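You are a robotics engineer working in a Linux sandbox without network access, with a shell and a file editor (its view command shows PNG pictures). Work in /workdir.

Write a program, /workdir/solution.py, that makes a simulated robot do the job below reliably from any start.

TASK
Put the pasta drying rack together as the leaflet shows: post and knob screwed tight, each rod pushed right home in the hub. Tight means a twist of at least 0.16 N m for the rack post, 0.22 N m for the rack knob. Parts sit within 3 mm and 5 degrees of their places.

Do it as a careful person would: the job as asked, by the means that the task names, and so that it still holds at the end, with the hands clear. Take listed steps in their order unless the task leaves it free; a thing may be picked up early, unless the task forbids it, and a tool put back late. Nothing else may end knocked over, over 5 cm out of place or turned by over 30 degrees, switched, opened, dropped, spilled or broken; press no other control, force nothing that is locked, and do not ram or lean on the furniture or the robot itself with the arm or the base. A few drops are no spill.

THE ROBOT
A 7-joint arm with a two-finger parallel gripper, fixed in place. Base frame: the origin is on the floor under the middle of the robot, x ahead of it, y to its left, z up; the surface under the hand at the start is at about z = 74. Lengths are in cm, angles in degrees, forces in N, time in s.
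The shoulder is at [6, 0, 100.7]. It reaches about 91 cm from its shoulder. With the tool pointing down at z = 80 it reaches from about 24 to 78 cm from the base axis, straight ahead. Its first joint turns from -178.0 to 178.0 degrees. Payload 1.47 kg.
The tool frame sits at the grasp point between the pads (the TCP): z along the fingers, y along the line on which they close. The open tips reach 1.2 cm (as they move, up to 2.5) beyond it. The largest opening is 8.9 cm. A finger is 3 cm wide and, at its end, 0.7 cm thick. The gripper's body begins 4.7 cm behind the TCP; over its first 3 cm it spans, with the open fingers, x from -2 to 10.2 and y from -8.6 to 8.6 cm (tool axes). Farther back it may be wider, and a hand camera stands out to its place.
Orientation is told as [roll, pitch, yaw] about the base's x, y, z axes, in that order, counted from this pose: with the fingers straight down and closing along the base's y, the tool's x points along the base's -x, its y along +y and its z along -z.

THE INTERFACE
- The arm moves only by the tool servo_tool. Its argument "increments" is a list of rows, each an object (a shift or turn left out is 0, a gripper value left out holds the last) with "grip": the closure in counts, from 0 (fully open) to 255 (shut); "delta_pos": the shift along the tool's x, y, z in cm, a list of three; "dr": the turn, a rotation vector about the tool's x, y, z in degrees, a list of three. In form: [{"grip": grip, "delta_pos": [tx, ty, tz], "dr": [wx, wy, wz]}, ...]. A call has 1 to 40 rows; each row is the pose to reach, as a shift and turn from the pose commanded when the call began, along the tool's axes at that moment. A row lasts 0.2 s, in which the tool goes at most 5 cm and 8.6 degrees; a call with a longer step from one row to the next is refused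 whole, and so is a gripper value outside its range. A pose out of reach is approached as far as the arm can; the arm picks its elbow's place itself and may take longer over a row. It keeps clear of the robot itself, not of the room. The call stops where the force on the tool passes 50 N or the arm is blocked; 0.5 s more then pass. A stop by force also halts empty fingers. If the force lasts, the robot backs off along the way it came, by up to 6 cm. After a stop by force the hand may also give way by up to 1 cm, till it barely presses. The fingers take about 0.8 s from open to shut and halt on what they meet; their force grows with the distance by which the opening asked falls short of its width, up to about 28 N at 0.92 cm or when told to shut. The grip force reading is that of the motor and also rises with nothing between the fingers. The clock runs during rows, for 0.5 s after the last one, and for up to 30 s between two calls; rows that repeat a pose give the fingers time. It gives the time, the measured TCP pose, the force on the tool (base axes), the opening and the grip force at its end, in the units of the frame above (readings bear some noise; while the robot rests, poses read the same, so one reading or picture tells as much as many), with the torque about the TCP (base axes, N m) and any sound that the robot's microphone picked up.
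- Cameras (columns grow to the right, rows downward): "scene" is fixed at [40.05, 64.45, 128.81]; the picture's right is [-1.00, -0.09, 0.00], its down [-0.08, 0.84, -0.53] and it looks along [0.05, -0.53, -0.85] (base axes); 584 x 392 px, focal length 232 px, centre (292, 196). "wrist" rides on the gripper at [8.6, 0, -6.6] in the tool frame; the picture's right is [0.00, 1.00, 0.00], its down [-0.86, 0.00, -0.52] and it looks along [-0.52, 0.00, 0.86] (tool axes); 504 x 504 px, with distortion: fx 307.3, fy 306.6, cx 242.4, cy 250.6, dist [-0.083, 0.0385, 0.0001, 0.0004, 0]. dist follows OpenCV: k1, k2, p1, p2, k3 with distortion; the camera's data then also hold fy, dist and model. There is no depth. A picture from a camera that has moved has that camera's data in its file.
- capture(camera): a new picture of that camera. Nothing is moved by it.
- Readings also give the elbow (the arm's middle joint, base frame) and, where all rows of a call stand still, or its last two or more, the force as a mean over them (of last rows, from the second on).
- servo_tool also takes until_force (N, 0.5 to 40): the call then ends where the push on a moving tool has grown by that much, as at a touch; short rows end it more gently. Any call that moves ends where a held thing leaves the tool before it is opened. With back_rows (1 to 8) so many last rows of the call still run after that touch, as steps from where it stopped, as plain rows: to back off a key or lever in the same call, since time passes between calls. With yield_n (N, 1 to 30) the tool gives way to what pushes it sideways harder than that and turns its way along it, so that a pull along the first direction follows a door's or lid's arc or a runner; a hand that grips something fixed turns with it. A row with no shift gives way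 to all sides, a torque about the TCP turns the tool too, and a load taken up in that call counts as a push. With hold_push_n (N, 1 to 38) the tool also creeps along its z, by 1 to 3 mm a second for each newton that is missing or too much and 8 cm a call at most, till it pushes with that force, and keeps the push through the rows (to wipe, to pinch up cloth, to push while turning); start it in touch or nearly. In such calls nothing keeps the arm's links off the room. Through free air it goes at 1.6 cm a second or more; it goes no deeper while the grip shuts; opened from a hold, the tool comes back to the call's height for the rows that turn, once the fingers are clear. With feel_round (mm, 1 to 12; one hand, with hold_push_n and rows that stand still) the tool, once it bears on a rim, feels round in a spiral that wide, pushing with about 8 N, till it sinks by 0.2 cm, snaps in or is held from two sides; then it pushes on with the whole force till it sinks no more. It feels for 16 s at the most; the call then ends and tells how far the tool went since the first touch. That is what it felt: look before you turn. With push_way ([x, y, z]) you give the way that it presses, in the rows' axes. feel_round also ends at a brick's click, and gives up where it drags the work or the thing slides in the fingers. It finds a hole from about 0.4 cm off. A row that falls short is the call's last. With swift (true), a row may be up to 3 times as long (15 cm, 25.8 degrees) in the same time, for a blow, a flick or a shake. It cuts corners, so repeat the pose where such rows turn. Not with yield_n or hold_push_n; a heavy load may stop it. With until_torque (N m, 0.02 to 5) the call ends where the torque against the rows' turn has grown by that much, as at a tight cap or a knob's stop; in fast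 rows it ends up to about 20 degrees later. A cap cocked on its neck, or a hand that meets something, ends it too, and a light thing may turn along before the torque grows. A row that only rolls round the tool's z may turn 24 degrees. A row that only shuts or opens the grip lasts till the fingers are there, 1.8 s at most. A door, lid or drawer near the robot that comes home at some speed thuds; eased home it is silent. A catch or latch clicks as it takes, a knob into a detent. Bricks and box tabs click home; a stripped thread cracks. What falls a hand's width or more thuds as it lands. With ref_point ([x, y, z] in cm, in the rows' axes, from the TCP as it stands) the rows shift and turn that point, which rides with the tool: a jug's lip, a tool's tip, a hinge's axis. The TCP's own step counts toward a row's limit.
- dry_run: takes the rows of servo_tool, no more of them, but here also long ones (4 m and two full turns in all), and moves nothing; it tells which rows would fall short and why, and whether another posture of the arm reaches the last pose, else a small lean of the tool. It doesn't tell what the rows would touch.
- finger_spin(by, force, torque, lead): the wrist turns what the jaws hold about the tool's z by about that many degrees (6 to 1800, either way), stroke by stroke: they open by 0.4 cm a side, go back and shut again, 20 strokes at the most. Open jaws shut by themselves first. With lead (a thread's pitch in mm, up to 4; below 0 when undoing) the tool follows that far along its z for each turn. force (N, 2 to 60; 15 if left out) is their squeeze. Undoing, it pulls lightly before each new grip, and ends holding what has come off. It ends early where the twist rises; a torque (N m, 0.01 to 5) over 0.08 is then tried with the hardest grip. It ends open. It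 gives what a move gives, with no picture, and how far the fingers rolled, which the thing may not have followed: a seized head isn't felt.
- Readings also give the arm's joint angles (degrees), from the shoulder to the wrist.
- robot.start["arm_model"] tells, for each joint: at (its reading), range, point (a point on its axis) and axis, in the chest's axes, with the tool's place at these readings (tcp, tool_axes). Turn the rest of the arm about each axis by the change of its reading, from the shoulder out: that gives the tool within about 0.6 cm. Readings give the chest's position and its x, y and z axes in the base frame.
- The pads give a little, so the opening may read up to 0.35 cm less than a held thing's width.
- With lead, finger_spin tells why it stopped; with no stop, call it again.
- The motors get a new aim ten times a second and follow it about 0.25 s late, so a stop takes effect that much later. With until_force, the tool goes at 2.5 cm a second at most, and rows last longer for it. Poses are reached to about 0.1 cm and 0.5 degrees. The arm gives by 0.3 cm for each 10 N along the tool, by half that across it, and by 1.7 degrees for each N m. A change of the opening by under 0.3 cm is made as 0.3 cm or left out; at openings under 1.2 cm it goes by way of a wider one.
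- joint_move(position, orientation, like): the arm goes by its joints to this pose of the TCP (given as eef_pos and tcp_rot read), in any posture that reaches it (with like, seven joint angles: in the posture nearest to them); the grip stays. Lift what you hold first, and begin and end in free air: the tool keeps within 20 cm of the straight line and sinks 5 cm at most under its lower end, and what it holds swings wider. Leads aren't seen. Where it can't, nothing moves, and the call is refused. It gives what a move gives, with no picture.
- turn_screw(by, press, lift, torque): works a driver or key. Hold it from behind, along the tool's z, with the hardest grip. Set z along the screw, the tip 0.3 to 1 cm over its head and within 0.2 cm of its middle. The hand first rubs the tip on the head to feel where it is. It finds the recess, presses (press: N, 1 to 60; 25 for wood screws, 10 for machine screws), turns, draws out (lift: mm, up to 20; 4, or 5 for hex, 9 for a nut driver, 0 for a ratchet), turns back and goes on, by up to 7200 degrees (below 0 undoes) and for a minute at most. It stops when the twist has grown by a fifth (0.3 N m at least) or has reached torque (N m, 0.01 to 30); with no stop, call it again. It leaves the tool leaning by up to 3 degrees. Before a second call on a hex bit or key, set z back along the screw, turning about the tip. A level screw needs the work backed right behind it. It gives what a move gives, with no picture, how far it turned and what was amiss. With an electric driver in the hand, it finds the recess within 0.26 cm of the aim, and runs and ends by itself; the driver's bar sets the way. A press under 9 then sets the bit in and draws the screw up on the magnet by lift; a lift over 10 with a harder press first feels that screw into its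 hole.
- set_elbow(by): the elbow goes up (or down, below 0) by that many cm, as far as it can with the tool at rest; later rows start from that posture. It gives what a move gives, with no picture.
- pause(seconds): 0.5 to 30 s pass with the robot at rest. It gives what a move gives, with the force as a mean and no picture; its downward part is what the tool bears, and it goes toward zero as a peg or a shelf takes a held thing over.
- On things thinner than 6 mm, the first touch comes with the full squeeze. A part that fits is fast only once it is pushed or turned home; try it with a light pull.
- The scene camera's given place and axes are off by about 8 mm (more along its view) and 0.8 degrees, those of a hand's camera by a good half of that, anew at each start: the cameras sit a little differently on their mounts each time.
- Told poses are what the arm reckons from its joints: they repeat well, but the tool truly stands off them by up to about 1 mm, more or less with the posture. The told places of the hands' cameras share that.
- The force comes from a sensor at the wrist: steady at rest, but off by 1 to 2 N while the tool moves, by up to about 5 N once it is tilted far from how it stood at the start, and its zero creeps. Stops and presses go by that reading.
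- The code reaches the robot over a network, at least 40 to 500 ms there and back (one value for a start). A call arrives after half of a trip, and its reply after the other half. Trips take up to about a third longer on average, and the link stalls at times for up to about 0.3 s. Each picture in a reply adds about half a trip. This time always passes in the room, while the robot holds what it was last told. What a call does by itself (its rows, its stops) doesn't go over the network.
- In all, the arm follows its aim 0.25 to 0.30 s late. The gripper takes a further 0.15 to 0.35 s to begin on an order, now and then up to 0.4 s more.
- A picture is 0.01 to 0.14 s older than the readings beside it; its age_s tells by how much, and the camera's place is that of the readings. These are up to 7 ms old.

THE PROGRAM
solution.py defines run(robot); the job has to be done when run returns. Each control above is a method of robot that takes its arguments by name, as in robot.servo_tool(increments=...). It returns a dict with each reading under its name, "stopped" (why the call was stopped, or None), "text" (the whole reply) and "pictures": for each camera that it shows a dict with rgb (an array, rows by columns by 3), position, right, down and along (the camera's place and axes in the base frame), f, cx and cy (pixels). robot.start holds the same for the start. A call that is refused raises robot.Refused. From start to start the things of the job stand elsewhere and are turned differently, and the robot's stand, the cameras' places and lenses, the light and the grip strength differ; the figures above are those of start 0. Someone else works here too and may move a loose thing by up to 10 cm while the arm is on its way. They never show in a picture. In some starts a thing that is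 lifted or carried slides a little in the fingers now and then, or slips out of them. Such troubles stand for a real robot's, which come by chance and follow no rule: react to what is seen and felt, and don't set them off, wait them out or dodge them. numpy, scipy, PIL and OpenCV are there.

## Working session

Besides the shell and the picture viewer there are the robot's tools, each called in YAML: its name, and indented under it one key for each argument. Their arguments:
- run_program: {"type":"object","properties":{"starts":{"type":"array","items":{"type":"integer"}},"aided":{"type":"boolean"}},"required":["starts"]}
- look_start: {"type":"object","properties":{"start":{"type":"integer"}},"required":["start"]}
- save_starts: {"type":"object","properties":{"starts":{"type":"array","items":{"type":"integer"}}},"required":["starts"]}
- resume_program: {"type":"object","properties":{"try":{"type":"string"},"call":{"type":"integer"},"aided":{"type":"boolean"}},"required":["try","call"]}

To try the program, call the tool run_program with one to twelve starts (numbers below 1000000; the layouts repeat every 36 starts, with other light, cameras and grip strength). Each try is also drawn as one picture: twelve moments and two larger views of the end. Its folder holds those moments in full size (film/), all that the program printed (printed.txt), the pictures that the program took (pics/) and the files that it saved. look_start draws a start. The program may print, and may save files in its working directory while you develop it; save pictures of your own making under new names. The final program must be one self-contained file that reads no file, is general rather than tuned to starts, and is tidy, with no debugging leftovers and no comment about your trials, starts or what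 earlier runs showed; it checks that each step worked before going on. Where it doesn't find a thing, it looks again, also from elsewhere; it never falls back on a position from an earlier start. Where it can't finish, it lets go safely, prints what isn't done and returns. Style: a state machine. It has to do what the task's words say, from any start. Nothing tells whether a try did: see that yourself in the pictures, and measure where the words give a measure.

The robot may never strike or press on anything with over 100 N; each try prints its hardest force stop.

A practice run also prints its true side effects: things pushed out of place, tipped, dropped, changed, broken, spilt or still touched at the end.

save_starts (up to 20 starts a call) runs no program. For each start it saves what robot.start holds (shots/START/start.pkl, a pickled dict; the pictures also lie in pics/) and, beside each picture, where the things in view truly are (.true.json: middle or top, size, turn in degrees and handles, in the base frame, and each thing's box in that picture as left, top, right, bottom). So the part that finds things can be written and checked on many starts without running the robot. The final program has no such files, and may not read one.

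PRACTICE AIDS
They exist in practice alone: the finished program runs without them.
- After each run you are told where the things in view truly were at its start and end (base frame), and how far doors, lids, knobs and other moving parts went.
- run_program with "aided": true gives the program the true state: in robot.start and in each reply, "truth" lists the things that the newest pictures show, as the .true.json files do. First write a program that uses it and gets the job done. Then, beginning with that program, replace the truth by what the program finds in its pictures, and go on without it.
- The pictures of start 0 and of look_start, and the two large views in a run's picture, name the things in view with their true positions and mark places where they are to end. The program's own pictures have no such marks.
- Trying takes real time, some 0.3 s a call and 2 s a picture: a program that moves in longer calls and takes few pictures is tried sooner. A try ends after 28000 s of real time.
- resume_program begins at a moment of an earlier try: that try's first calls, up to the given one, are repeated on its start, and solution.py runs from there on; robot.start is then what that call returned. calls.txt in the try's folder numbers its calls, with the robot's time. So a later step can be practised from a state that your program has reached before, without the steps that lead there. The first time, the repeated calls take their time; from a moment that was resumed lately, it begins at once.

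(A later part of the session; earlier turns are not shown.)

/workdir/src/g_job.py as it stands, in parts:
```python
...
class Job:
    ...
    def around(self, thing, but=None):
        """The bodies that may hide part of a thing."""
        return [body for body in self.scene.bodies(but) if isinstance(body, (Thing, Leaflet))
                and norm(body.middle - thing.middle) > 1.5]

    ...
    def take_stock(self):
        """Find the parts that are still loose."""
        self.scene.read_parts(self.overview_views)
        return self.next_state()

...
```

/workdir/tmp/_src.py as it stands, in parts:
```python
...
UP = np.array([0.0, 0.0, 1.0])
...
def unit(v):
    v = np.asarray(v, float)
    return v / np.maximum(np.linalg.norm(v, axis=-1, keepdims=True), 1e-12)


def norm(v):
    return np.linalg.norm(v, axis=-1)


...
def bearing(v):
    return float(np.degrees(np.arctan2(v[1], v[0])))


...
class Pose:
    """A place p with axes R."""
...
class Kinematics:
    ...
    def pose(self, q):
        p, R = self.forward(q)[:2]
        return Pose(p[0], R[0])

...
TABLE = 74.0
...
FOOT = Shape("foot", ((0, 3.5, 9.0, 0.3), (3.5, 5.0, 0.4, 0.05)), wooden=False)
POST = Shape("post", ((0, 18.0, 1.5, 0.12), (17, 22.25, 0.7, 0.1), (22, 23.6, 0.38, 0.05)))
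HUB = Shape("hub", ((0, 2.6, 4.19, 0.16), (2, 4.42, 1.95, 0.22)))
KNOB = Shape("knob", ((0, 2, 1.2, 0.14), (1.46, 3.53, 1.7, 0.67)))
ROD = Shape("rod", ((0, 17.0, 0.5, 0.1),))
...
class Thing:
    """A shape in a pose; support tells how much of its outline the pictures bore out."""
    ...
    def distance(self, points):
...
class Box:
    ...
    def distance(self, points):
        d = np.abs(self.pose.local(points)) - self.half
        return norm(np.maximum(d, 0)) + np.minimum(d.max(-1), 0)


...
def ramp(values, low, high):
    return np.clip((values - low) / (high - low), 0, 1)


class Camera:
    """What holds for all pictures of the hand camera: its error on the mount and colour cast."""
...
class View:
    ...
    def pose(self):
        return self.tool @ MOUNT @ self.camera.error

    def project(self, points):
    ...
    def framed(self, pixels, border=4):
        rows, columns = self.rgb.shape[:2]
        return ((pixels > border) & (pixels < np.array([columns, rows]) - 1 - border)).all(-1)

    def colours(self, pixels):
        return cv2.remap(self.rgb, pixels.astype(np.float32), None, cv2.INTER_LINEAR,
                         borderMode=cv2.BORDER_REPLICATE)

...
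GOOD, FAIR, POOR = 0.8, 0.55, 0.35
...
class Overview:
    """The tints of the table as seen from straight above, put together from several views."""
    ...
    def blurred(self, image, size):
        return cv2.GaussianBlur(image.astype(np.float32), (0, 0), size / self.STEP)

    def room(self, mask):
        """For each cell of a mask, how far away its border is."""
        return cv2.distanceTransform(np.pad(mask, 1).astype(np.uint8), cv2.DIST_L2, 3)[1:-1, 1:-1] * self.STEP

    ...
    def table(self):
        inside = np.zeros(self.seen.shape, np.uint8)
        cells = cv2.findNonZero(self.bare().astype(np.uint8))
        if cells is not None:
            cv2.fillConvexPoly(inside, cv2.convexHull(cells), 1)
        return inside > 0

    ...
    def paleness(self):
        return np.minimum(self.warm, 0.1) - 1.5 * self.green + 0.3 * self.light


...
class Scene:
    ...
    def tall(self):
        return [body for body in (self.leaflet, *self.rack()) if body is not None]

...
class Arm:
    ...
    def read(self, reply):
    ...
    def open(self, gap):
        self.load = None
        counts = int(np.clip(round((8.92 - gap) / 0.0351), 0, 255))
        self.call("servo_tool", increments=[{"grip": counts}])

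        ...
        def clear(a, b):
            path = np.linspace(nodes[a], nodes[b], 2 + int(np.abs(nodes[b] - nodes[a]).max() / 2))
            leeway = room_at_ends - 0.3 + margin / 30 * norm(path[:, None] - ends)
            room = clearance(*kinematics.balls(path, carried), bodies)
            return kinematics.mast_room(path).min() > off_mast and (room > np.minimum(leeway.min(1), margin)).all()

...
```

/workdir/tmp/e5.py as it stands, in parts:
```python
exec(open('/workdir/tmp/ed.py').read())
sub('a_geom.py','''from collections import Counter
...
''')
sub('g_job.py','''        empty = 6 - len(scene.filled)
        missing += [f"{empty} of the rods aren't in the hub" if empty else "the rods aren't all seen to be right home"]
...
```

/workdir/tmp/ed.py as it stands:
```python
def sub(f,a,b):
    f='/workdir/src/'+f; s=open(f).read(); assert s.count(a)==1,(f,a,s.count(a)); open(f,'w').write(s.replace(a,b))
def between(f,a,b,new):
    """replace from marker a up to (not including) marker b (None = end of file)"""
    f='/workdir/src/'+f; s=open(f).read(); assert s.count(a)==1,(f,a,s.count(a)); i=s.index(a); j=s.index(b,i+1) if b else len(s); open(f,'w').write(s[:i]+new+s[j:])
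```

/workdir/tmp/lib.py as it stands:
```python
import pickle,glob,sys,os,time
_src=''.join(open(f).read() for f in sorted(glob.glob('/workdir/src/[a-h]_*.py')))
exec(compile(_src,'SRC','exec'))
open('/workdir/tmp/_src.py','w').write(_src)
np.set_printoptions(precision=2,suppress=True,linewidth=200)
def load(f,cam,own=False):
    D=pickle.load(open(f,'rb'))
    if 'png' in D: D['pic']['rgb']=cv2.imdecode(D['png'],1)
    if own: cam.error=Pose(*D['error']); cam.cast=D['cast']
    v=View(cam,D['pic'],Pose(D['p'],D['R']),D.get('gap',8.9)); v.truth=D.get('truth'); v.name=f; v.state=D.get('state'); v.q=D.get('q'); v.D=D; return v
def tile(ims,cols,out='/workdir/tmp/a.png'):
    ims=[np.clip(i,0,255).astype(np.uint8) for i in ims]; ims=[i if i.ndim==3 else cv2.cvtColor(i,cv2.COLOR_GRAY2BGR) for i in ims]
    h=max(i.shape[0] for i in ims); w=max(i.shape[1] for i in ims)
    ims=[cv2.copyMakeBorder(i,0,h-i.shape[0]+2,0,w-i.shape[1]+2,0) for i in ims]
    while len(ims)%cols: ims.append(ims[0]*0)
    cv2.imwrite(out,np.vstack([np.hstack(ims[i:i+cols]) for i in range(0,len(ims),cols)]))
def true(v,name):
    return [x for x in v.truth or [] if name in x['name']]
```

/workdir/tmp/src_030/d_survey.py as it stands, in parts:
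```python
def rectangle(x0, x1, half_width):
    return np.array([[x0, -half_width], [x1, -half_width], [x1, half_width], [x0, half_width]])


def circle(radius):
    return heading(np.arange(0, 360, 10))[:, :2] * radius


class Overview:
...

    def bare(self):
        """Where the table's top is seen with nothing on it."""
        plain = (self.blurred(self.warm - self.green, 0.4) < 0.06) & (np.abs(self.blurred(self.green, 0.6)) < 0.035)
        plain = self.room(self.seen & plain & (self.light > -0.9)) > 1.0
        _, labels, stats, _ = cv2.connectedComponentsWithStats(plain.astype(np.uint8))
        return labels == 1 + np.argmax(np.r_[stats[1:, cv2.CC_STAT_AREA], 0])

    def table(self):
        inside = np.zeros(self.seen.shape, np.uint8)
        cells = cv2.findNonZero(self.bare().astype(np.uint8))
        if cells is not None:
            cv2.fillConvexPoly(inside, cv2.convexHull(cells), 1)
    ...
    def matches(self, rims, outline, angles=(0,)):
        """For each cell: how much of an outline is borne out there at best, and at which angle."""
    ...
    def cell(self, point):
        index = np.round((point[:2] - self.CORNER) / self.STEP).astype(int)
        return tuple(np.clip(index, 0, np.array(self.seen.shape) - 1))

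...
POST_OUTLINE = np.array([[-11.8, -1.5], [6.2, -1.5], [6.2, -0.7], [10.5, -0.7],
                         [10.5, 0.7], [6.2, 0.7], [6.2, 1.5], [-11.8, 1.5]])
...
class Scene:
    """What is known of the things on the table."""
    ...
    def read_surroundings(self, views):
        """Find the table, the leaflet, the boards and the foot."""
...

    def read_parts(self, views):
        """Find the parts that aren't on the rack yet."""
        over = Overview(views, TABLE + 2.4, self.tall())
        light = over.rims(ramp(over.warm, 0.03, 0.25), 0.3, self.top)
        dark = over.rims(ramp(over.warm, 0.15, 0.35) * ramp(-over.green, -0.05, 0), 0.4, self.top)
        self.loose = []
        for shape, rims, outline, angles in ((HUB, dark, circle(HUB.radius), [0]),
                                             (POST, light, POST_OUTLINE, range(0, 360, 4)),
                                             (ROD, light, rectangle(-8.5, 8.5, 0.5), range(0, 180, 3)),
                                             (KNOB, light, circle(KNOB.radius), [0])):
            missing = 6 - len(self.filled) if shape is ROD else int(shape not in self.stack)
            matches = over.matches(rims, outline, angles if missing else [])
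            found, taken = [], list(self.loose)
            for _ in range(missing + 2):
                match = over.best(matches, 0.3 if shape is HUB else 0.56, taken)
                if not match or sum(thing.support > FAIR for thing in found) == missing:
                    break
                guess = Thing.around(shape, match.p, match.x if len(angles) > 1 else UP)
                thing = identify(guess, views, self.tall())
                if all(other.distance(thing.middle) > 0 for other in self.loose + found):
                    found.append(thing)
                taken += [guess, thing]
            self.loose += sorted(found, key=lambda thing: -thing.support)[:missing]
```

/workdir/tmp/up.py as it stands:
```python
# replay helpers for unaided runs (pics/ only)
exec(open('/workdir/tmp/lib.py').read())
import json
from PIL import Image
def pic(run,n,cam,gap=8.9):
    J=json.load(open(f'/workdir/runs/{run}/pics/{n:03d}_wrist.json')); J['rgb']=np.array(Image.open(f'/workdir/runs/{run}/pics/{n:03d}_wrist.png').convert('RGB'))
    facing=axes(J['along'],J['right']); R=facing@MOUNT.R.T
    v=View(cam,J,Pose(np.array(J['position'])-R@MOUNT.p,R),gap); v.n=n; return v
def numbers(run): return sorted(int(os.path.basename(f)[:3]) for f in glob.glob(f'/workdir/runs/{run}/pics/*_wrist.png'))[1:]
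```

View /workdir/tmp/a.png

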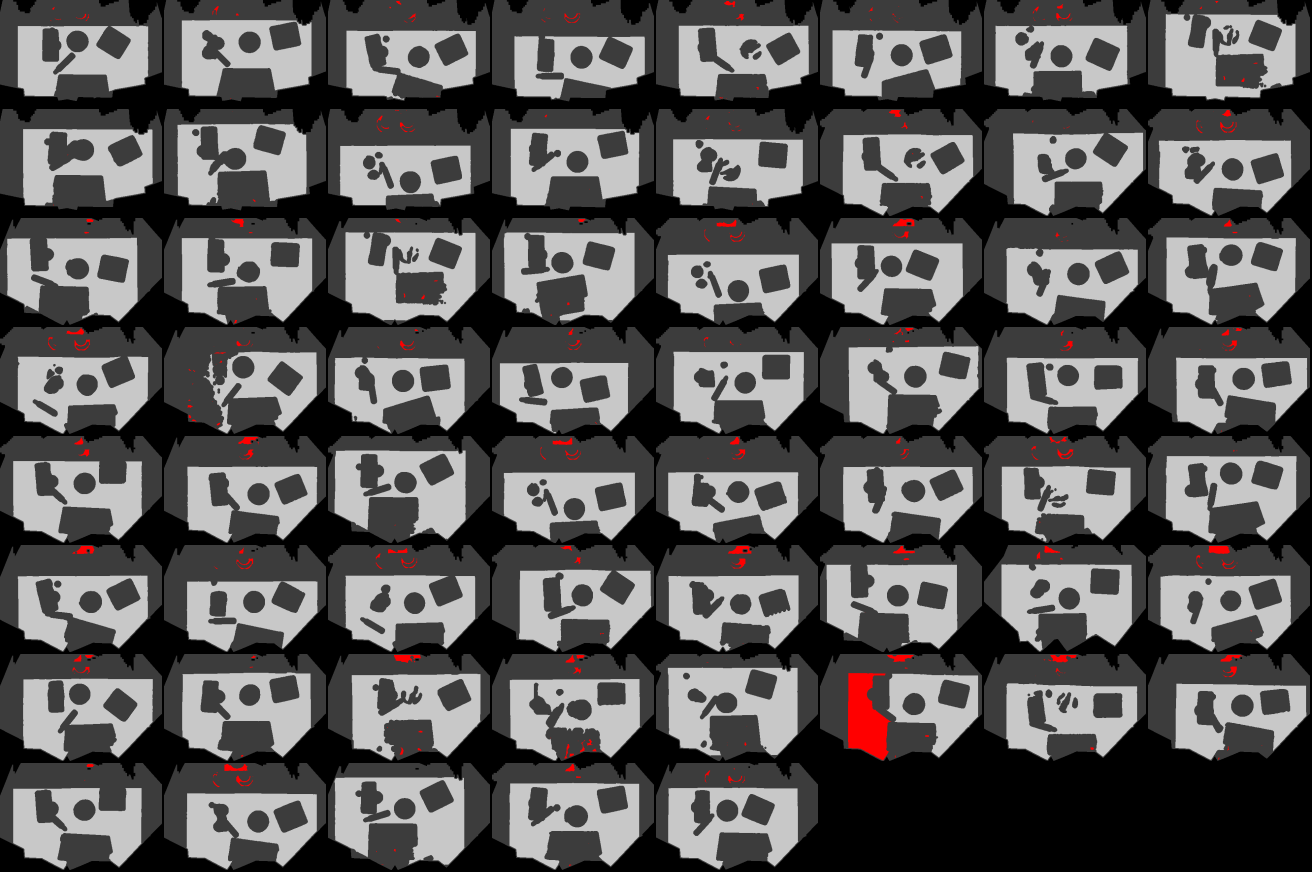

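```bash
cd /workdir && cat > tmp/u4.py <<'E'
exec(open('/workdir/tmp/up.py').read())
R=pickle.load(open('/workdir/tmp/ov.pkl','rb'))
d=R['024_start15']; o=Overview.__new__(Overview); o.__dict__.update(d)
vs=[load(f'/workdir/runs/024_start15/v{n:03d}.pkl',Camera()) for n in range(1,7)]
tile([128+o.warm*1000,128+o.green*1000,128+o.light*150]+[cv2.resize(v.rgb[...,::-1],(325,325)) for v in vs],3)
# spread of the table's tints in all runs
for run,d in R.items():
    o=Overview.__new__(Overview); o.__dict__.update(d)
    t=o.room(o.table())>4
    if run=='024_start15': t[100:250,40:140]=True
    a=o.blurred(o.warm-o.green,0.4); g=o.blurred(o.green,0.6)
    m=t&(o.room((np.abs(a)<0.15)&(np.abs(g)<0.06))>3)
    print(run[:3],run[9:],np.percentile(a[m],[1,99]),np.percentile(g[m],[1,99]),np.percentile(o.light[m],[1,99]),end=' | ' if hash(run)%1 else '\n')
E
python3 tmp/u4.py | awk '{printf "%s%s", $0, (NR%2?"   ":"\n")}'
```

```text
019 1 [-0.03  0.11] [-0.02  0.01] [-0.38  0.37]   019 20 [-0.04  0.12] [-0.03  0.03] [-0.34  0.28]
019 7 [-0.04  0.08] [-0.02  0.05] [-0.54  0.4 ]   019 8 [-0.03  0.11] [-0.02  0.04] [-0.37  0.37]
020 0 [-0.02  0.08] [-0.02  0.01] [-0.6  0.5]   020 14 [-0.03  0.11] [-0.03  0.04] [-0.43  0.56]
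020 16 [-0.02  0.1 ] [-0.04  0.02] [-0.3   0.34]   020 18 [-0.05  0.09] [-0.03  0.04] [-0.51  0.29]
020 21 [-0.03  0.11] [-0.02  0.04] [-0.8   0.41]   020 23 [-0.03  0.11] [-0.02  0.01] [-0.52  0.47]
020 3 [-0.03  0.07] [-0.02  0.02] [-0.35  0.32]   020 30 [-0.04  0.1 ] [-0.02  0.03] [-0.42  0.4 ]
020 5 [-0.02  0.08] [-0.03  0.03] [-0.35  0.49]   022 0 [-0.02  0.08] [-0.02  0.01] [-0.61  0.48]
022 10 [-0.03  0.13] [-0.03  0.02] [-0.36  0.37]   022 11 [-0.05  0.11] [-0.02  0.02] [-0.37  0.47]
022 12 [-0.04  0.11] [-0.03  0.02] [-0.69  0.46]   022 13 [-0.01  0.11] [-0.02  0.01] [-0.65  0.41]
022 18 [-0.05  0.08] [-0.02  0.03] [-0.44  0.31]   022 2 [-0.03  0.11] [-0.02  0.05] [-0.58  0.36]
022 3 [-0.03  0.08] [-0.02  0.02] [-0.34  0.35]   022 31 [-0.03  0.09] [-0.03  0.01] [-0.45  0.41]
022 4 [-0.02  0.1 ] [-0.03  0.02] [-0.41  0.42]   022 6 [-0.02  0.1 ] [-0.03  0.01] [-0.71  0.46]
022 9 [-0.04  0.12] [-0.03  0.01] [-0.31  0.36]   024 15 [-0.02  0.13] [-0.02  0.01] [-0.25  0.59]
024 17 [-0.02  0.11] [-0.04  0.01] [-0.43  0.67]   024 19 [-0.02  0.09] [-0.03  0.04] [-0.51  0.33]
024 22 [-0.03  0.09] [-0.02  0.03] [-0.46  0.37]   024 24 [-0.02  0.14] [-0.03  0.03] [-0.27  0.29]
024 25 [-0.03  0.09] [-0.05  0.01] [-0.7   0.42]   024 26 [-0.03  0.12] [-0.03  0.03] [-0.56  0.34]
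024 27 [-0.03  0.1 ] [-0.04  0.01] [-0.4  0.4]   024 28 [-0.02  0.1 ] [-0.02  0.01] [-0.58  0.43]
024 29 [-0.03  0.12] [-0.02  0.01] [-0.58  0.38]   024 3 [-0.03  0.07] [-0.02  0.02] [-0.34  0.35]
024 32 [-0.02  0.09] [-0.03  0.02] [-0.66  0.28]   029 112 [-0.02  0.1 ] [-0.02  0.01] [-0.79  0.46]
029 113 [-0.07  0.09] [-0.02  0.02] [-0.25  0.53]   029 114 [-0.03  0.14] [-0.02  0.05] [-0.4   0.37]
029 115 [-0.03  0.11] [-0.03  0.03] [-0.78  0.45]   029 116 [-0.03  0.11] [-0.04  0.02] [-0.46  0.27]
029 117 [-0.04  0.09] [-0.02  0.03] [-0.29  0.44]   029 118 [-0.02  0.09] [-0.02  0.01] [-0.6   0.52]
029 119 [-0.02  0.08] [-0.05  0.02] [-0.63  0.35]   029 120 [-0.04  0.11] [-0.04  0.02] [-0.54  0.34]
029 121 [-0.03  0.1 ] [-0.04  0.01] [-0.26  0.51]   029 122 [-0.04  0.1 ] [-0.02  0.01] [-0.65  0.38]
029 123 [-0.02  0.09] [-0.03  0.01] [-0.38  0.3 ]   030 200 [-0.03  0.1 ] [-0.03  0.01] [-0.35  0.32]
030 201 [-0.04  0.09] [-0.02  0.04] [-0.32  0.54]   030 202 [-0.03  0.07] [-0.04  0.03] [-0.92  0.21]
030 203 [-0.04  0.11] [-0.04  0.01] [-0.63  0.39]   030 204 [-0.01  0.09] [-0.02  0.01] [-0.64  0.49]
030 205 [-0.04  0.08] [-0.02  0.04] [-0.43  0.49]   030 206 [-0.03  0.1 ] [-0.04  0.02] [-0.65  0.39]
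030 207 [-0.03  0.13] [-0.02  0.01] [-0.77  0.39]   030 208 [-0.04  0.1 ] [-0.03  0.02] [-0.32  0.35]
030 209 [-0.02  0.1 ] [-0.02  0.04] [-0.41  0.39]   030 210 [-0.04  0.11] [-0.02  0.01] [-0.71  0.39]
030 211 [-0.03  0.13] [-0.02  0.04] [-0.22  0.28]   
```

View /workdir/tmp/a.png

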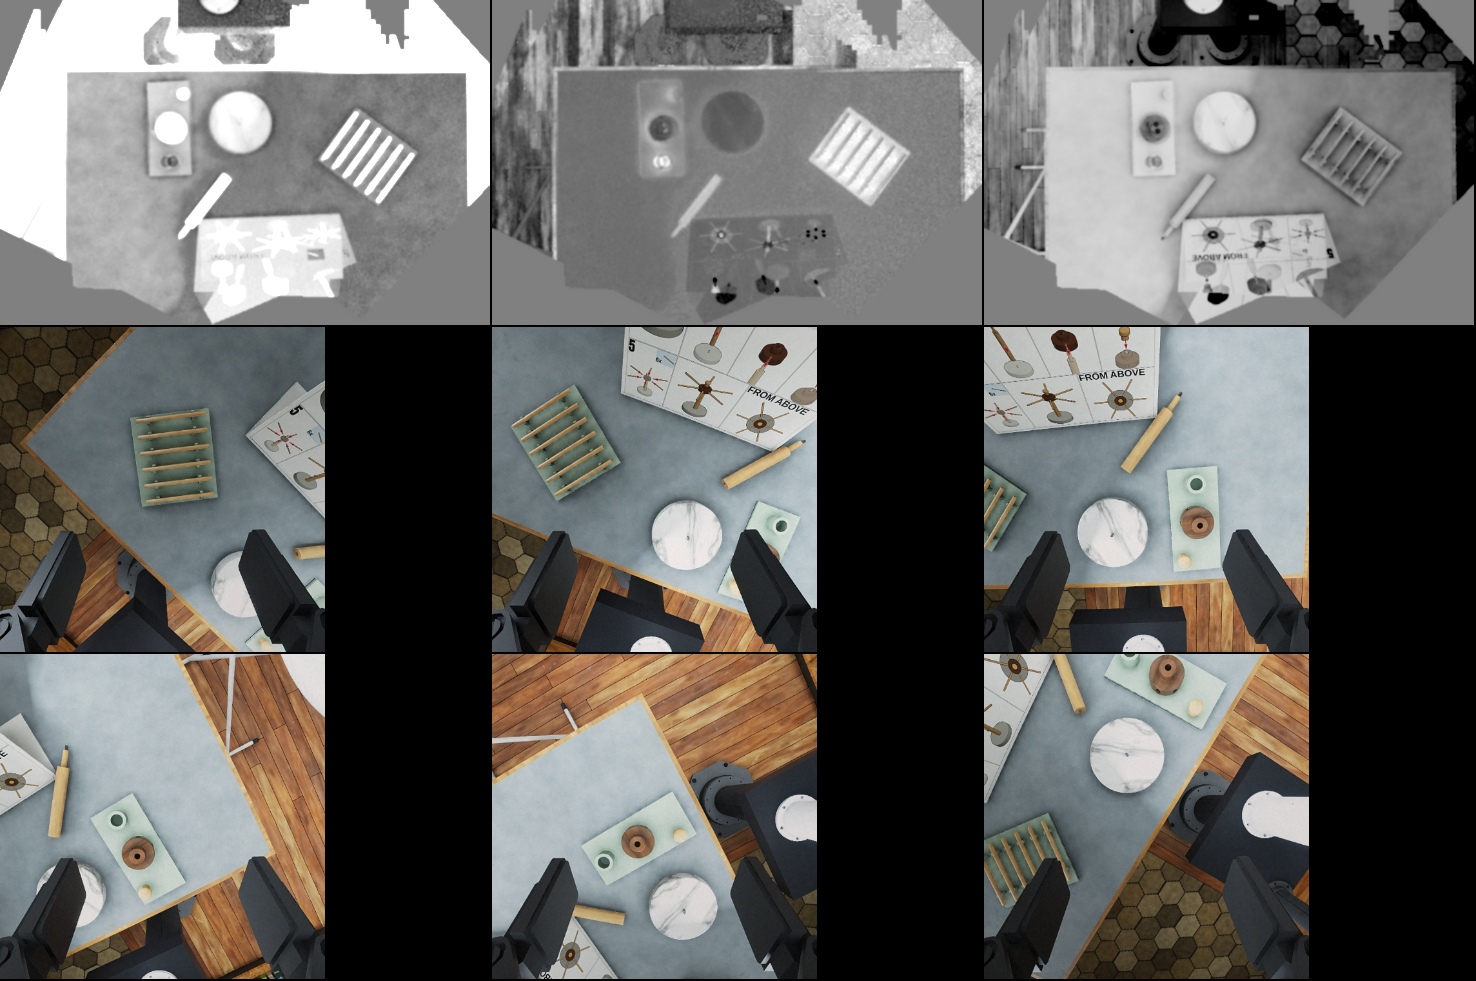

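```bash
cd /workdir && cat tmp/ed.py && python3 - <<'E'
exec(open('/workdir/tmp/ed.py').read())
sub('d_survey.py','''    def bare(self):
        """Where the table's top is seen with nothing on it."""
        plain = (self.blurred(self.warm - self.green, 0.4) < 0.06) & (np.abs(self.blurred(self.green, 0.6)) < 0.035)
        plain = self.room(self.seen & plain & (self.light > -0.9)) > 1.0
        _, labels, stats, _ = cv2.connectedComponentsWithStats(plain.astype(np.uint8))
        return labels == 1 + np.argmax(np.r_[stats[1:, cv2.CC_STAT_AREA], 0])

    def table(self):
        inside = np.zeros(self.seen.shape, np.uint8)
        cells = cv2.findNonZero(self.bare().astype(np.uint8))
''','''    def cool_patches(self, warmth):
        """The large patches that are neither dark nor more than so much warmer than the table."""
        cool = self.seen & (self.blurred(self.warm - self.green, 0.4) < warmth) & (self.light > -1.0)
        _, labels, stats, _ = cv2.connectedComponentsWithStats((self.room(cool) > 1.0).astype(np.uint8))
        return (labels > 0) & (stats[labels, cv2.CC_STAT_AREA] * self.STEP ** 2 > 500)

    def bare(self):
        """Where the table's top is seen with nothing on it."""
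        return self.cool_patches(0.06) & (np.abs(self.blurred(self.green, 0.6)) < 0.035)

    def table(self):
        """The table's top, within its wooden rim."""
        inside = np.zeros(self.seen.shape, np.uint8)
        cells = cv2.findNonZero(self.cool_patches(0.13).astype(np.uint8))
''')
E
cat > tmp/u5.py <<'E'
exec(open('/workdir/tmp/up.py').read())
R=pickle.load(open('/workdir/tmp/ov.pkl','rb')); ims=[]
for run,d in R.items():
    o=Overview.__new__(Overview); o.__dict__.update(d)
    plain=(o.blurred(o.warm-o.green,0.4)<0.06)&(np.abs(o.blurred(o.green,0.6))<0.035)
    plain=o.room(o.seen&plain&(o.light>-0.9))>1.0
    _,lab,st,ce=cv2.connectedComponentsWithStats(plain.astype(np.uint8))
    old=np.zeros(plain.shape,np.uint8); cv2.fillConvexPoly(old,cv2.convexHull(cv2.findNonZero((lab==1+np.argmax(st[1:,4])).astype(np.uint8))),1); old=old>0
    new=o.table(); near=np.arange(325)[:,None]*0.3+8<85
    grown=(o.room(~old)*(new&near)).max(); lost=(o.room(~new)*(old&near)).max()
    if grown>0.9 or lost>0.35: print(run,'grown %.1f lost %.1f'%(grown,lost))
    o2=o.cool_patches(0.13); _,l2,s2,_=cv2.connectedComponentsWithStats((o.room(o.seen&(o.blurred(o.warm-o.green,0.4)<0.13)&(o.light>-1))>1).astype(np.uint8))
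    a=np.sort(s2[1:,4])[::-1]*.09
    if len(a)>1 and a[1]>150: print('   second',run,a[:3].round())
    im=np.dstack([o.seen*60]*3); im[new]=(0,0,255); im[new&old]=(120,120,120); im[old&~new]=(255,0,0); im[o.bare()]=np.maximum(im[o.bare()],(0,200,0)); ims.append(cv2.resize(im.astype(np.uint8),None,fx=.33,fy=.33,interpolation=cv2.INTER_AREA))
tile(ims,8)
E
python3 tmp/u5.py
```

```text
def sub(f,a,b):
    f='/workdir/src/'+f; s=open(f).read(); assert s.count(a)==1,(f,a,s.count(a)); open(f,'w').write(s.replace(a,b))
def between(f,a,b,new):
    """replace from marker a up to (not including) marker b (None = end of file)"""
    f='/workdir/src/'+f; s=open(f).read(); assert s.count(a)==1,(f,a,s.count(a)); i=s.index(a); j=s.index(b,i+1) if b else len(s); open(f,'w').write(s[:i]+new+s[j:])
022_start12 grown 1.2 lost 0.0
022_start4 grown 1.0 lost 0.0
024_start15 grown 21.2 lost 0.0
   second 024_start15 [5936.  151.   46.]
   second 024_start17 [5556.  211.   55.]
024_start29 grown 2.6 lost 0.0
   second 029_start113 [6131.  176.   96.]
   second 029_start115 [6022.  186.]
   second 029_start119 [6527.  178.   71.]
029_start120 grown 2.1 lost 0.0
   second 029_start122 [6290.  160.   58.]
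   second 030_start201 [6995.  207.   14.]
030_start204 grown 31.7 lost 0.0
   second 030_start205 [6162.  169.   35.]
   second 030_start208 [6120.  181.   63.]
030_start209 grown 2.6 lost 0.0
```

View /workdir/tmp/a.png

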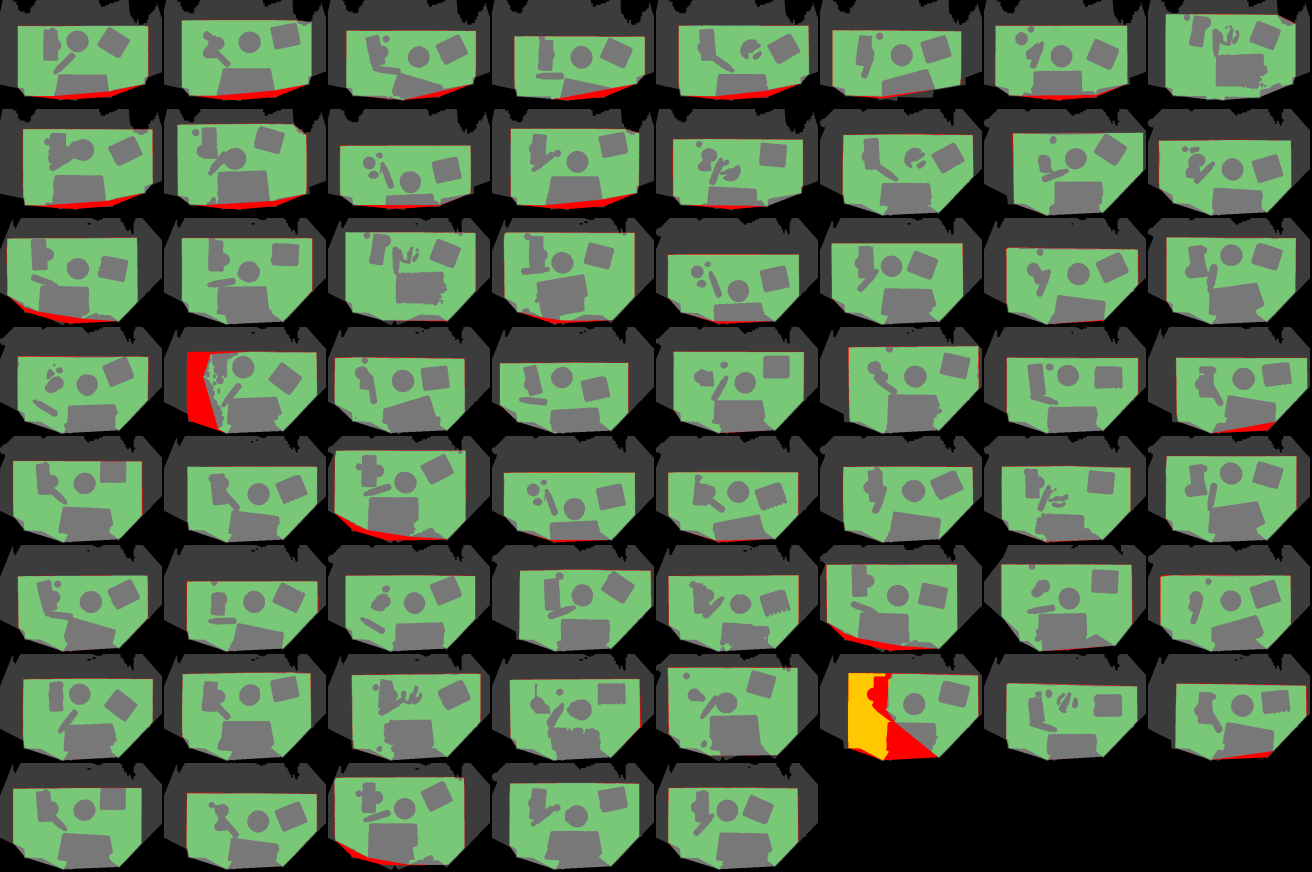

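```bash
cd /workdir && sed -i 's/self.STEP \*\* 2 > 500)/self.STEP ** 2 > 800)/' src/d_survey.py && cat > tmp/u6.py <<'E'
# regression of the survey finder on all saved surveys of aided runs; prints misses and score margins
exec(open('/workdir/tmp/up.py').read())
from multiprocessing import Pool
NAME={'rack post':POST,'rack hub':HUB,'rack knob':KNOB,'drying rod':ROD}
LOG=[]
_best=Overview.best
def best(s,matches,least,taken=()):
    r=_best(s,matches,least,taken); LOG.append((least,float(matches[0][s.cell(r.p)]) if r else None,r.p if r else None)); return r
Overview.best=best
def job(a):
    run,ns=a; LOG.clear(); cam=Camera()
    if ns is None: vs=[pic(run,n,cam) for n in numbers(run)[:6]]; tr=[]
    else:
        vs=[load(f'/workdir/runs/{run}/v{n:03d}.pkl',cam) for n in ns]
        nxt=sorted(f for f in glob.glob(f'/workdir/runs/{run}/v*.pkl') if int(f[-7:-4])>ns[-1]+4)
        D=pickle.load(open(nxt[0] if nxt else vs[-1].name,'rb')); cam.error=Pose(*D['error'])
        tr=list({(x['name'],tuple(np.round(x['centre']))):x for v in vs for x in v.truth}.values())
    sc=Scene(np.array([6,0,100.7])); ok=sc.read_surroundings(vs)
    if not ok: return run,ns,['NO FOOT'],{}
    sc.stack=[s for s,n in ((POST,'rack post'),(HUB,'rack hub'),(KNOB,'rack knob')) if any(x['name']==n and x['centre'][2]>88 for x in tr)]
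    hub=[x for x in tr if x['name']=='rack hub']; sc.hole_bearing=hub[0]['yaw']%60 if hub else 0
    sc.filled={int(round((bearing(np.array(x['centre'])-sc.foot.pose.p)-sc.hole_bearing)/60))%6 for x in tr if x['name']=='drying rod' and x['centre'][2]>95}
    LOG.clear(); sc.read_surroundings(vs); M=dict(zip(('leaflet','rodboard','hubboard','foot'),[l[1] for l in LOG])); LOG.clear()
    sc.read_parts(vs); bad=[]
    for t in sc.loose:
        near=[l[1] for l in LOG if l[1] and norm((l[2]-t.middle)[:2])<2.5]
        if near: M[t.shape.name]=min(M.get(t.shape.name,9),max(near))
    if ns is None:
        if sorted(t.shape.name for t in sc.loose)!=['hub','knob','post']+['rod']*6: bad.append(str([t.shape.name for t in sc.loose]))
    for x in tr:
        if x['name'] in NAME and 74<x['centre'][2]<86:
            d=[norm(t.middle-x['centre']) for t in sc.loose if t.shape is NAME[x['name']]]
            if not d or min(d)>1.5: bad.append('%s %s d=%s'%(x['name'],x['centre'],np.round(min(d),1) if d else None))
    return run,ns,bad,M
if __name__=='__main__':
    J=[]
    for t in sys.argv[1:]:
        for r in sorted(glob.glob(f'/workdir/runs/{t}_*')):
            run=os.path.basename(r)
            if os.path.exists(r+'/fits.pkl'):
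                F=pickle.load(open(r+'/fits.pkl','rb')); J+=[(run,list(n)) for n in sorted({tuple(f[2]) for f in F if f[1]=='SURVEY' and f[4][0]=='foot' and len(f[2])>3})]
            elif len(numbers(run))>6: J.append((run,None))
    cv2.setNumThreads(1); print(len(J),'surveys',flush=True)
    with Pool(2) as P: R=P.map(job,J,1)
    for run,ns,bad,M in R:
        if bad or any(M.get(k) is None for k in ('leaflet','rodboard','hubboard','foot')): print(run,ns and ns[0],bad,[k for k,v in M.items() if v is None])
    for k in ('leaflet','rodboard','hubboard','foot','post','hub','knob','rod'):
        v=sorted((M[k],run[:3]+'/'+run[9:]) for run,ns,bad,M in R if M.get(k)); print(k,len(v),['%.2f %s'%x for x in v[:4]],'median %.2f'%v[len(v)//2][0])
E
export OMP_NUM_THREADS=1 OPENBLAS_NUM_THREADS=1; time python3 tmp/u6.py 022 024 029 030
```

```text
82 surveys
Still running in the background as job /tmp/bash_jobs.1000/cbe376790832 (pid 6956).
```

```bash
cd /workdir; J=/tmp/bash_jobs.1000/cbe376790832; cat $J/rc 2>/dev/null; cat $J/stdout $J/stderr; ps aux | grep u6 | head -5; md5sum solution.py; diff -r src tmp/src_030
```

```text
0
82 surveys
022_start3 100 [] ['leaflet']
022_start4 25 [] ['leaflet']
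029_start113 1 ['drying rod [50.8, 50.7, 76.6] d=1.6', 'drying rod [50.5, 46.7, 76.6] d=1.7', 'drying rod [50.1, 42.7, 76.6] d=1.8'] []
leaflet 80 ['0.47 029/113', '0.49 022/3', '0.50 024/3', '0.51 024/28'] median 0.58
rodboard 82 ['0.84 030/203', '0.92 030/207', '0.96 029/119', '0.96 029/113'] median 1.00
hubboard 82 ['0.65 030/201', '0.67 030/207', '0.70 030/210', '0.72 029/119'] median 0.87
foot 82 ['0.73 024/29', '0.76 022/3', '0.77 022/3', '0.80 029/115'] median 1.01
post 62 ['0.86 030/202', '0.86 024/32', '0.89 029/119', '0.90 024/3'] median 0.96
hub 69 ['0.54 022/3', '0.66 030/200', '0.73 022/3', '0.76 030/207'] median 1.01
knob 73 ['0.59 030/201', '0.70 029/116', '0.91 030/202', '0.92 030/205'] median 1.09
rod 82 ['0.88 030/202', '0.93 030/200', '0.95 030/201', '0.95 029/121'] median 1.00

real	9m43.291s
user	18m22.518s
sys	0m7.263s
agent     6987  0.0  0.0   4320  2652 ?        S    08:12   0:00 grep u6
b3dafb62be25939cafcf23c920de0ba5  solution.py
diff -r src/d_survey.py tmp/src_030/d_survey.py
46,51d45
<     def cool_patches(self, warmth):
<         """The large patches that are neither dark nor more than so much warmer than the table."""
<         cool = self.seen & (self.blurred(self.warm - self.green, 0.4) < warmth) & (self.light > -1.0)
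<         _, labels, stats, _ = cv2.connectedComponentsWithStats((self.room(cool) > 1.0).astype(np.uint8))
<         return (labels > 0) & (stats[labels, cv2.CC_STAT_AREA] * self.STEP ** 2 > 800)
< 
54c48,51
<         return self.cool_patches(0.06) & (np.abs(self.blurred(self.green, 0.6)) < 0.035)
---
>         plain = (self.blurred(self.warm - self.green, 0.4) < 0.06) & (np.abs(self.blurred(self.green, 0.6)) < 0.035)
>         plain = self.room(self.seen & plain & (self.light > -0.9)) > 1.0
>         _, labels, stats, _ = cv2.connectedComponentsWithStats(plain.astype(np.uint8))
>         return labels == 1 + np.argmax(np.r_[stats[1:, cv2.CC_STAT_AREA], 0])
57d53
<         """The table's top, within its wooden rim."""
59c55
<         cells = cv2.findNonZero(self.cool_patches(0.13).astype(np.uint8))
---
>         cells = cv2.findNonZero(self.bare().astype(np.uint8))
```

```bash
cd /workdir && cat > tmp/u7.py <<'E'
exec(open('/workdir/tmp/up.py').read())
def first_views(run):
    cam=Camera()
    if os.path.exists(f'/workdir/runs/{run}/v001.pkl'): return [load(f'/workdir/runs/{run}/v{n:03d}.pkl',cam) for n in range(1,7)]
    return [pic(run,n,cam) for n in numbers(run)[:6]]
def rgb_over(vs,level):
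    o=Overview(vs,level); tot=0;w=0
    for v in vs:
        px=v.project(o.points); wt=(v.framed(px)*unit(v.pose.p-o.points)[...,2]**24)[...,None]; tot=tot+v.colours(px)*wt; w=w+wt
    return (tot/np.maximum(w,1e-30))[...,::-1]
ims=[]
for run in sys.argv[1:]:
    vs=first_views(run); sc=Scene(np.array([6,0,100.7])); sc.read_surroundings(vs); sc.read_surroundings(vs)
    over=Overview(vs,TABLE+2.4,sc.tall()); low=sc.overview
    ims+=[rgb_over(vs,TABLE+2.4),ramp(over.warm,0.03,0.25)*255,128+low.paleness()*500]
tile(ims,3)
E
python3 tmp/u7.py 030_start201 029_start116 029_start113 022_start3
```

```text
(no output)
```

View /workdir/tmp/a.png

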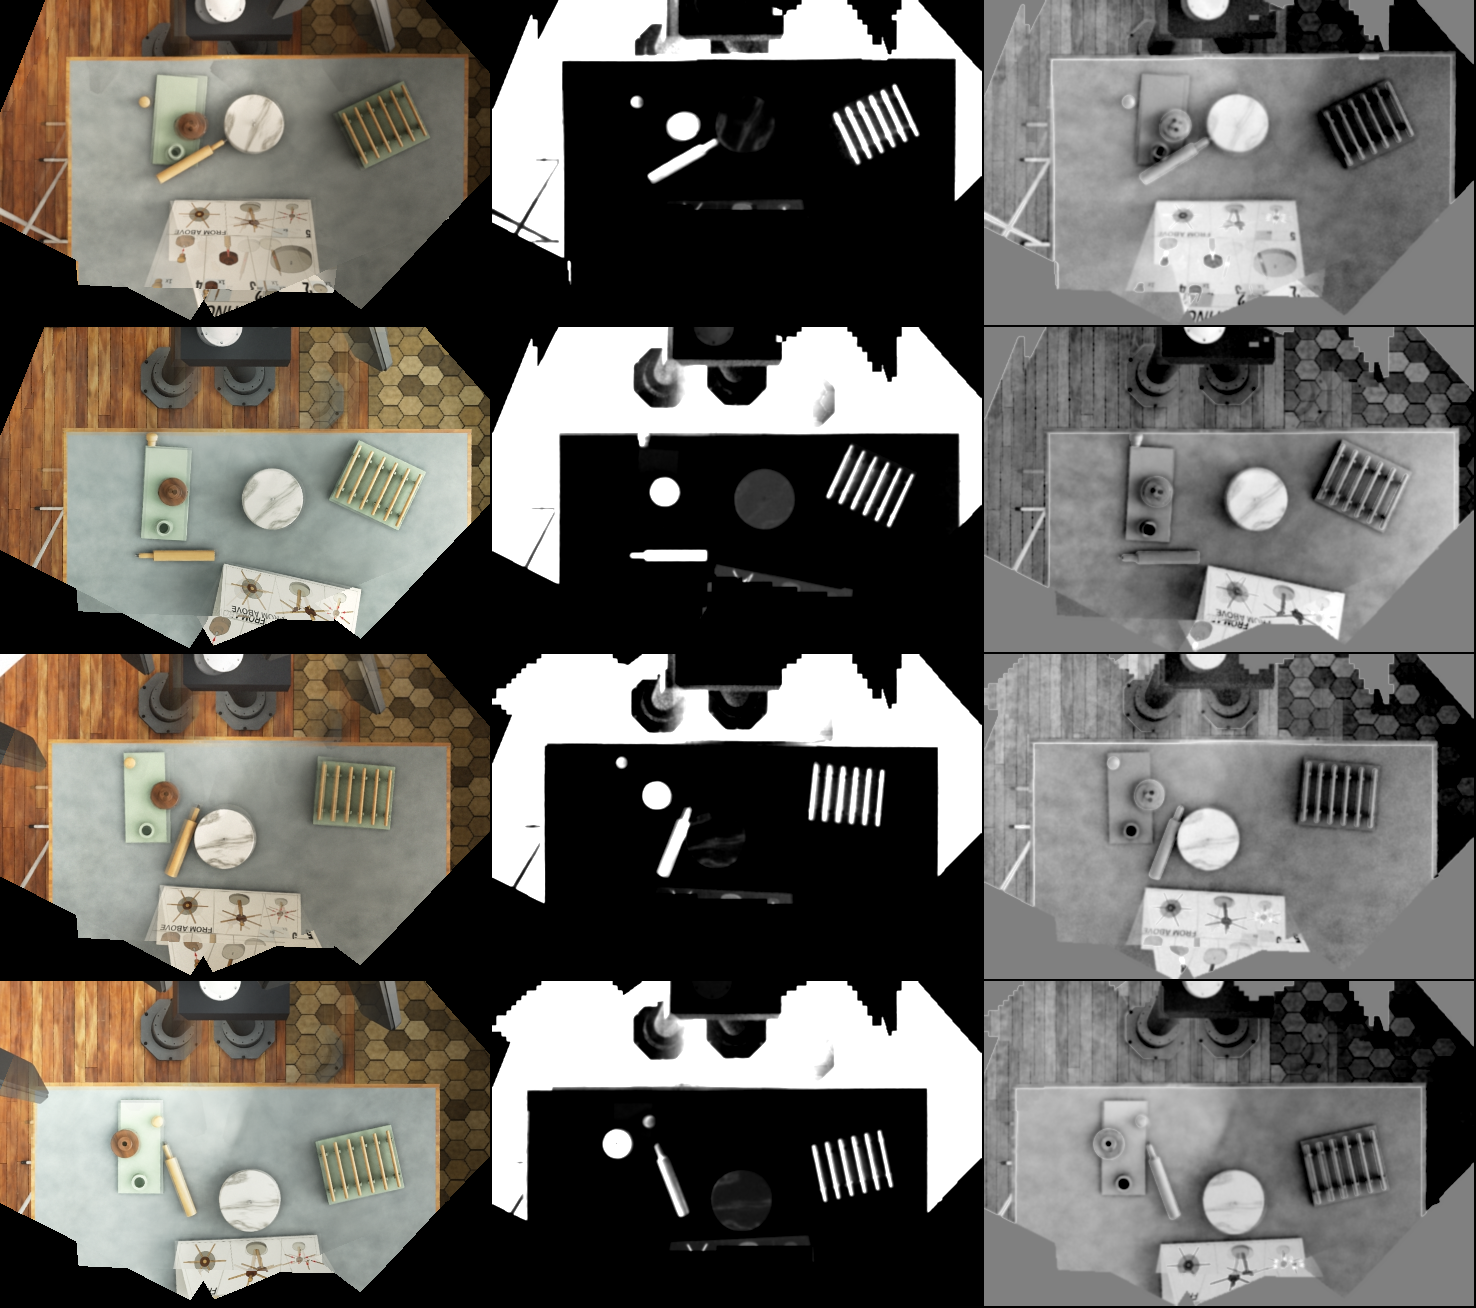

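```bash
cd /workdir && cat > tmp/u8.py <<'E'
exec(open('/workdir/tmp/u7.py').read().split('ims=[]')[0])
_best=Overview.best
def best(s,matches,least,taken=()):
    r=_best(s,matches,least,taken); print('   best',least,r and r.p,r and '%.2f'%matches[0][s.cell(r.p)]); return r
_id=identify
def identify(g,*a):
    t=_id(g,*a); print('      ->',t.shape.name,t.middle,'%.2f'%t.support); return t
for run in sys.argv[1:]:
    vs=first_views(run); sc=Scene(np.array([6,0,100.7])); sc.read_surroundings(vs); sc.read_surroundings(vs)
    print(run); Overview.best=best; sc.read_parts(vs); Overview.best=_best
    print([(t.shape.name,t.middle.round(1).tolist()) for t in sc.loose if t.shape is not ROD])
E
python3 tmp/u8.py 030_start201 029_start116
```

```text
030_start201
   best 0.3 [45.8 -8.7 76.4] 0.97
      -> hub [45.61 -8.53 76.24] 0.74
   best 0.3 None None
   best 0.56 [55.4 -8.1 76.4] 0.97
      -> post [55.65 -8.25 76.14] 0.56
   best 0.56 None None
   best 0.56 [41.  57.9 76.4] 1.01
      -> rod [41.37 58.17 76.01] 0.63
   best 0.56 [42.5 54.3 76.4] 0.98
      -> rod [43.08 54.52 76.13] 0.65
   best 0.56 [47.6 43.8 76.4] 0.96
      -> rod [47.9  44.09 75.44] 0.68
   best 0.56 [46.1 47.4 76.4] 0.96
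      -> rod [46.22 47.6  75.7 ] 0.69
   best 0.56 [44.6 51.  76.4] 0.95
      -> rod [44.92 51.03 76.01] 0.68
   best 0.56 [49.1 40.2 76.4] 0.95
      -> rod [50.11 40.19 75.94] 0.57
   best 0.56 None None
   best 0.56 [ 38.6 -22.8  76.4] 1.08
      -> knob [ 38.08 -21.89  75.93] 0.52
   best 0.56 [43.4 37.2 76.4] 0.66
      -> knob [44.05 37.15 77.21] 0.53
   best 0.56 [39.5 44.7 76.4] 0.59
      -> knob [39.22 46.17 76.39] 0.66
[('hub', [45.6, -8.5, 76.2]), ('post', [55.6, -8.3, 76.1]), ('knob', [39.2, 46.2, 76.4])]
029_start116
   best 0.3 [ 57.2 -14.4  76.4] 0.99
      -> hub [ 57.38 -14.66  76.96] 0.81
   best 0.3 None None
   best 0.56 [ 76.4 -13.8  76.4] 0.94
      -> post [ 76.65 -13.86  75.51] 0.70
   best 0.56 None None
   best 0.56 [58.1 52.8 76.4] 1.01
      -> rod [58.19 52.89 76.52] 0.98
   best 0.56 [59.9 56.4 76.4] 1.01
      -> rod [59.91 56.52 76.57] 0.94
   best 0.56 [56.3 49.2 76.4] 1.01
      -> rod [56.46 49.25 76.55] 0.90
   best 0.56 [53.  41.7 76.4] 1.01
      -> rod [53.06 41.93 76.59] 0.85
   best 0.56 [51.2 38.4 76.4] 1.01
      -> rod [51.4  38.25 76.93] 0.76
   best 0.56 [54.8 45.3 76.4] 1.01
      -> rod [54.83 45.48 76.72] 0.82
   best 0.56 None None
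   best 0.56 [ 41.9 -20.7  76.4] 0.69
      -> knob [ 41.8  -20.42  75.66] 0.68
   best 0.56 None None
[('hub', [57.4, -14.7, 77.0]), ('post', [76.6, -13.9, 75.5]), ('knob', [41.8, -20.4, 75.7])]
```

```bash
cd /workdir && python3 - <<'E'
exec(open('/workdir/tmp/ed.py').read())
between('d_survey.py','    def read_parts(self, views):',None,'''    def read_parts(self, views, leniency=0.0):
        """Find the parts that aren't on the rack yet; with leniency, fainter matches count too."""
        over = Overview(views, TABLE + 2.4, self.tall())
        light = over.rims(ramp(over.warm, 0.03, 0.25), 0.3, self.top)
        dark = over.rims(ramp(over.warm, 0.15, 0.35) * ramp(-over.green, -0.05, 0), 0.4, self.top)
        self.loose = []
        for shape, rims, outline, angles in ((HUB, dark, circle(HUB.radius), [0]),
                                             (POST, light, POST_OUTLINE, range(0, 360, 4)),
                                             (ROD, light, rectangle(-8.5, 8.5, 0.5), range(0, 180, 3)),
                                             (KNOB, light, circle(KNOB.radius), [0])):
            missing = 6 - len(self.filled) if shape is ROD else int(shape not in self.stack)
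            matches = over.matches(rims, outline, angles if missing else [])
            merits, taken = {}, list(self.loose)
            for _ in range(missing + 2):
                match = over.best(matches, (0.3 if shape is HUB else 0.56) * (1 - leniency), taken)
                if not match or sum(thing.support > FAIR for thing in merits) == missing:
                    break
                guess = Thing.around(shape, match.p, match.x if len(angles) > 1 else UP)
                thing = identify(guess, views, self.tall())
                if all(other.distance(thing.middle) > 0 for other in (*self.loose, *merits)):
                    merits[thing] = thing.support + 0.7 * matches[0][over.cell(match.p)]
                taken += [guess, thing]
            self.loose += sorted(merits, key=merits.get, reverse=True)[:missing]
''')
sub('g_job.py','self.scene.read_parts(self.overview_views)','self.scene.read_parts(self.overview_views, 0.15 * self.planner.unrest)')
E
tail -c 200 tmp/src_030/d_survey.py | od -c | tail -3; head -c 20 src/e_arm.py | od -c | head -2
cat > tmp/u9.py <<'E'
# margins of the surroundings' matches over their best rivals, first surveys
exec(open('/workdir/tmp/u7.py').read().split('ims=[]')[0])
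from multiprocessing import Pool
LOG=[]; _best=Overview.best
def best(s,matches,least,taken=()):
    r=_best(s,matches,least,taken); sc=matches[0].copy()
    for t in taken: sc[t.distance(s.points*[1,1,0]+UP*t.middle[2])<=0.45]=0
    c=np.unravel_index(sc.argmax(),sc.shape); top=sc[c]; p=s.points[c]
    far=norm(s.points-p)>(25 if least<0.5 and not LOG else 12); c2=np.unravel_index((sc*far).argmax(),sc.shape)
    LOG.append((top,sc[c2],p[:2].round(),s.points[c2][:2].round())); return r
Overview.best=best
def job(run):
    vs=first_views(run); sc=Scene(np.array([6,0,100.7])); LOG.clear(); sc.read_surroundings(vs); return run,list(LOG)
if __name__=='__main__':
    runs=[os.path.basename(r) for t in sys.argv[1:] for r in sorted(glob.glob(f'/workdir/runs/{t}_*'))]
    cv2.setNumThreads(1)
    with Pool(2) as P: R=P.map(job,runs,1)
    for k,name in enumerate(('leaflet','rodboard','hubboard','foot')):
        L=sorted(((l[k][0]-l[k][1],run,l[k]) for run,l in R),key=lambda x:x[0])
        print(name,'least true %.2f, highest rival %.2f'%(min(x[2][0] for x in L),max(x[2][1] for x in L)))
        for d,run,l in L[:4]: print('    ',run,'%.2f vs %.2f'%l[:2],l[2],l[3])
E
export OMP_NUM_THREADS=1 OPENBLAS_NUM_THREADS=1; time python3 tmp/u9.py 022 024 029 030
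```

```text
0000260   h   i   n   g   .   s   u   p   p   o   r   t   )   [   :   m
0000300   i   s   s   i   n   g   ]  \n
0000310
0000000  \n  \n   c   l   a   s   s       S   e   t   b   a   c   k   (
0000020   E   x   c   e
leaflet least true 0.52, highest rival 0.43
     022_start10 0.52 vs 0.43 [75. 20.] [29. 18.]
     030_start210 0.53 vs 0.43 [71.  9.] [ 52. -14.]
     030_start211 0.53 vs 0.41 [72. 14.] [ 56. -17.]
     030_start207 0.53 vs 0.40 [74. 12.] [ 22. -23.]
rodboard least true 0.84, highest rival 0.61
     030_start207 0.92 vs 0.58 [40. 37.] [85.  1.]
     030_start203 0.84 vs 0.49 [35. 29.] [76. -6.]
     024_start29 0.97 vs 0.59 [38. 34.] [ 76. -18.]
     022_start2 0.99 vs 0.60 [42. 32.] [ 76. -12.]
hubboard least true 0.65, highest rival 0.66
     022_start9 0.78 vs 0.66 [ 54. -18.] [86. 10.]
     030_start201 0.65 vs 0.53 [ 44. -13.] [75. 14.]
     022_start11 0.73 vs 0.60 [ 57. -26.] [87.  8.]
     029_start122 0.77 vs 0.59 [ 54. -25.] [86.  7.]
foot least true 0.98, highest rival 0.56
     029_start119 1.01 vs 0.56 [61. 11.] [69. -9.]
     022_start6 1.00 vs 0.51 [42. 10.] [59.  0.]
     022_start11 1.01 vs 0.48 [63. 11.] [ 70. -10.]
     022_start31 1.01 vs 0.47 [52. -1.] [ 66. -14.]
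real	1m16.860s
user	2m27.101s
sys	0m2.829s
```

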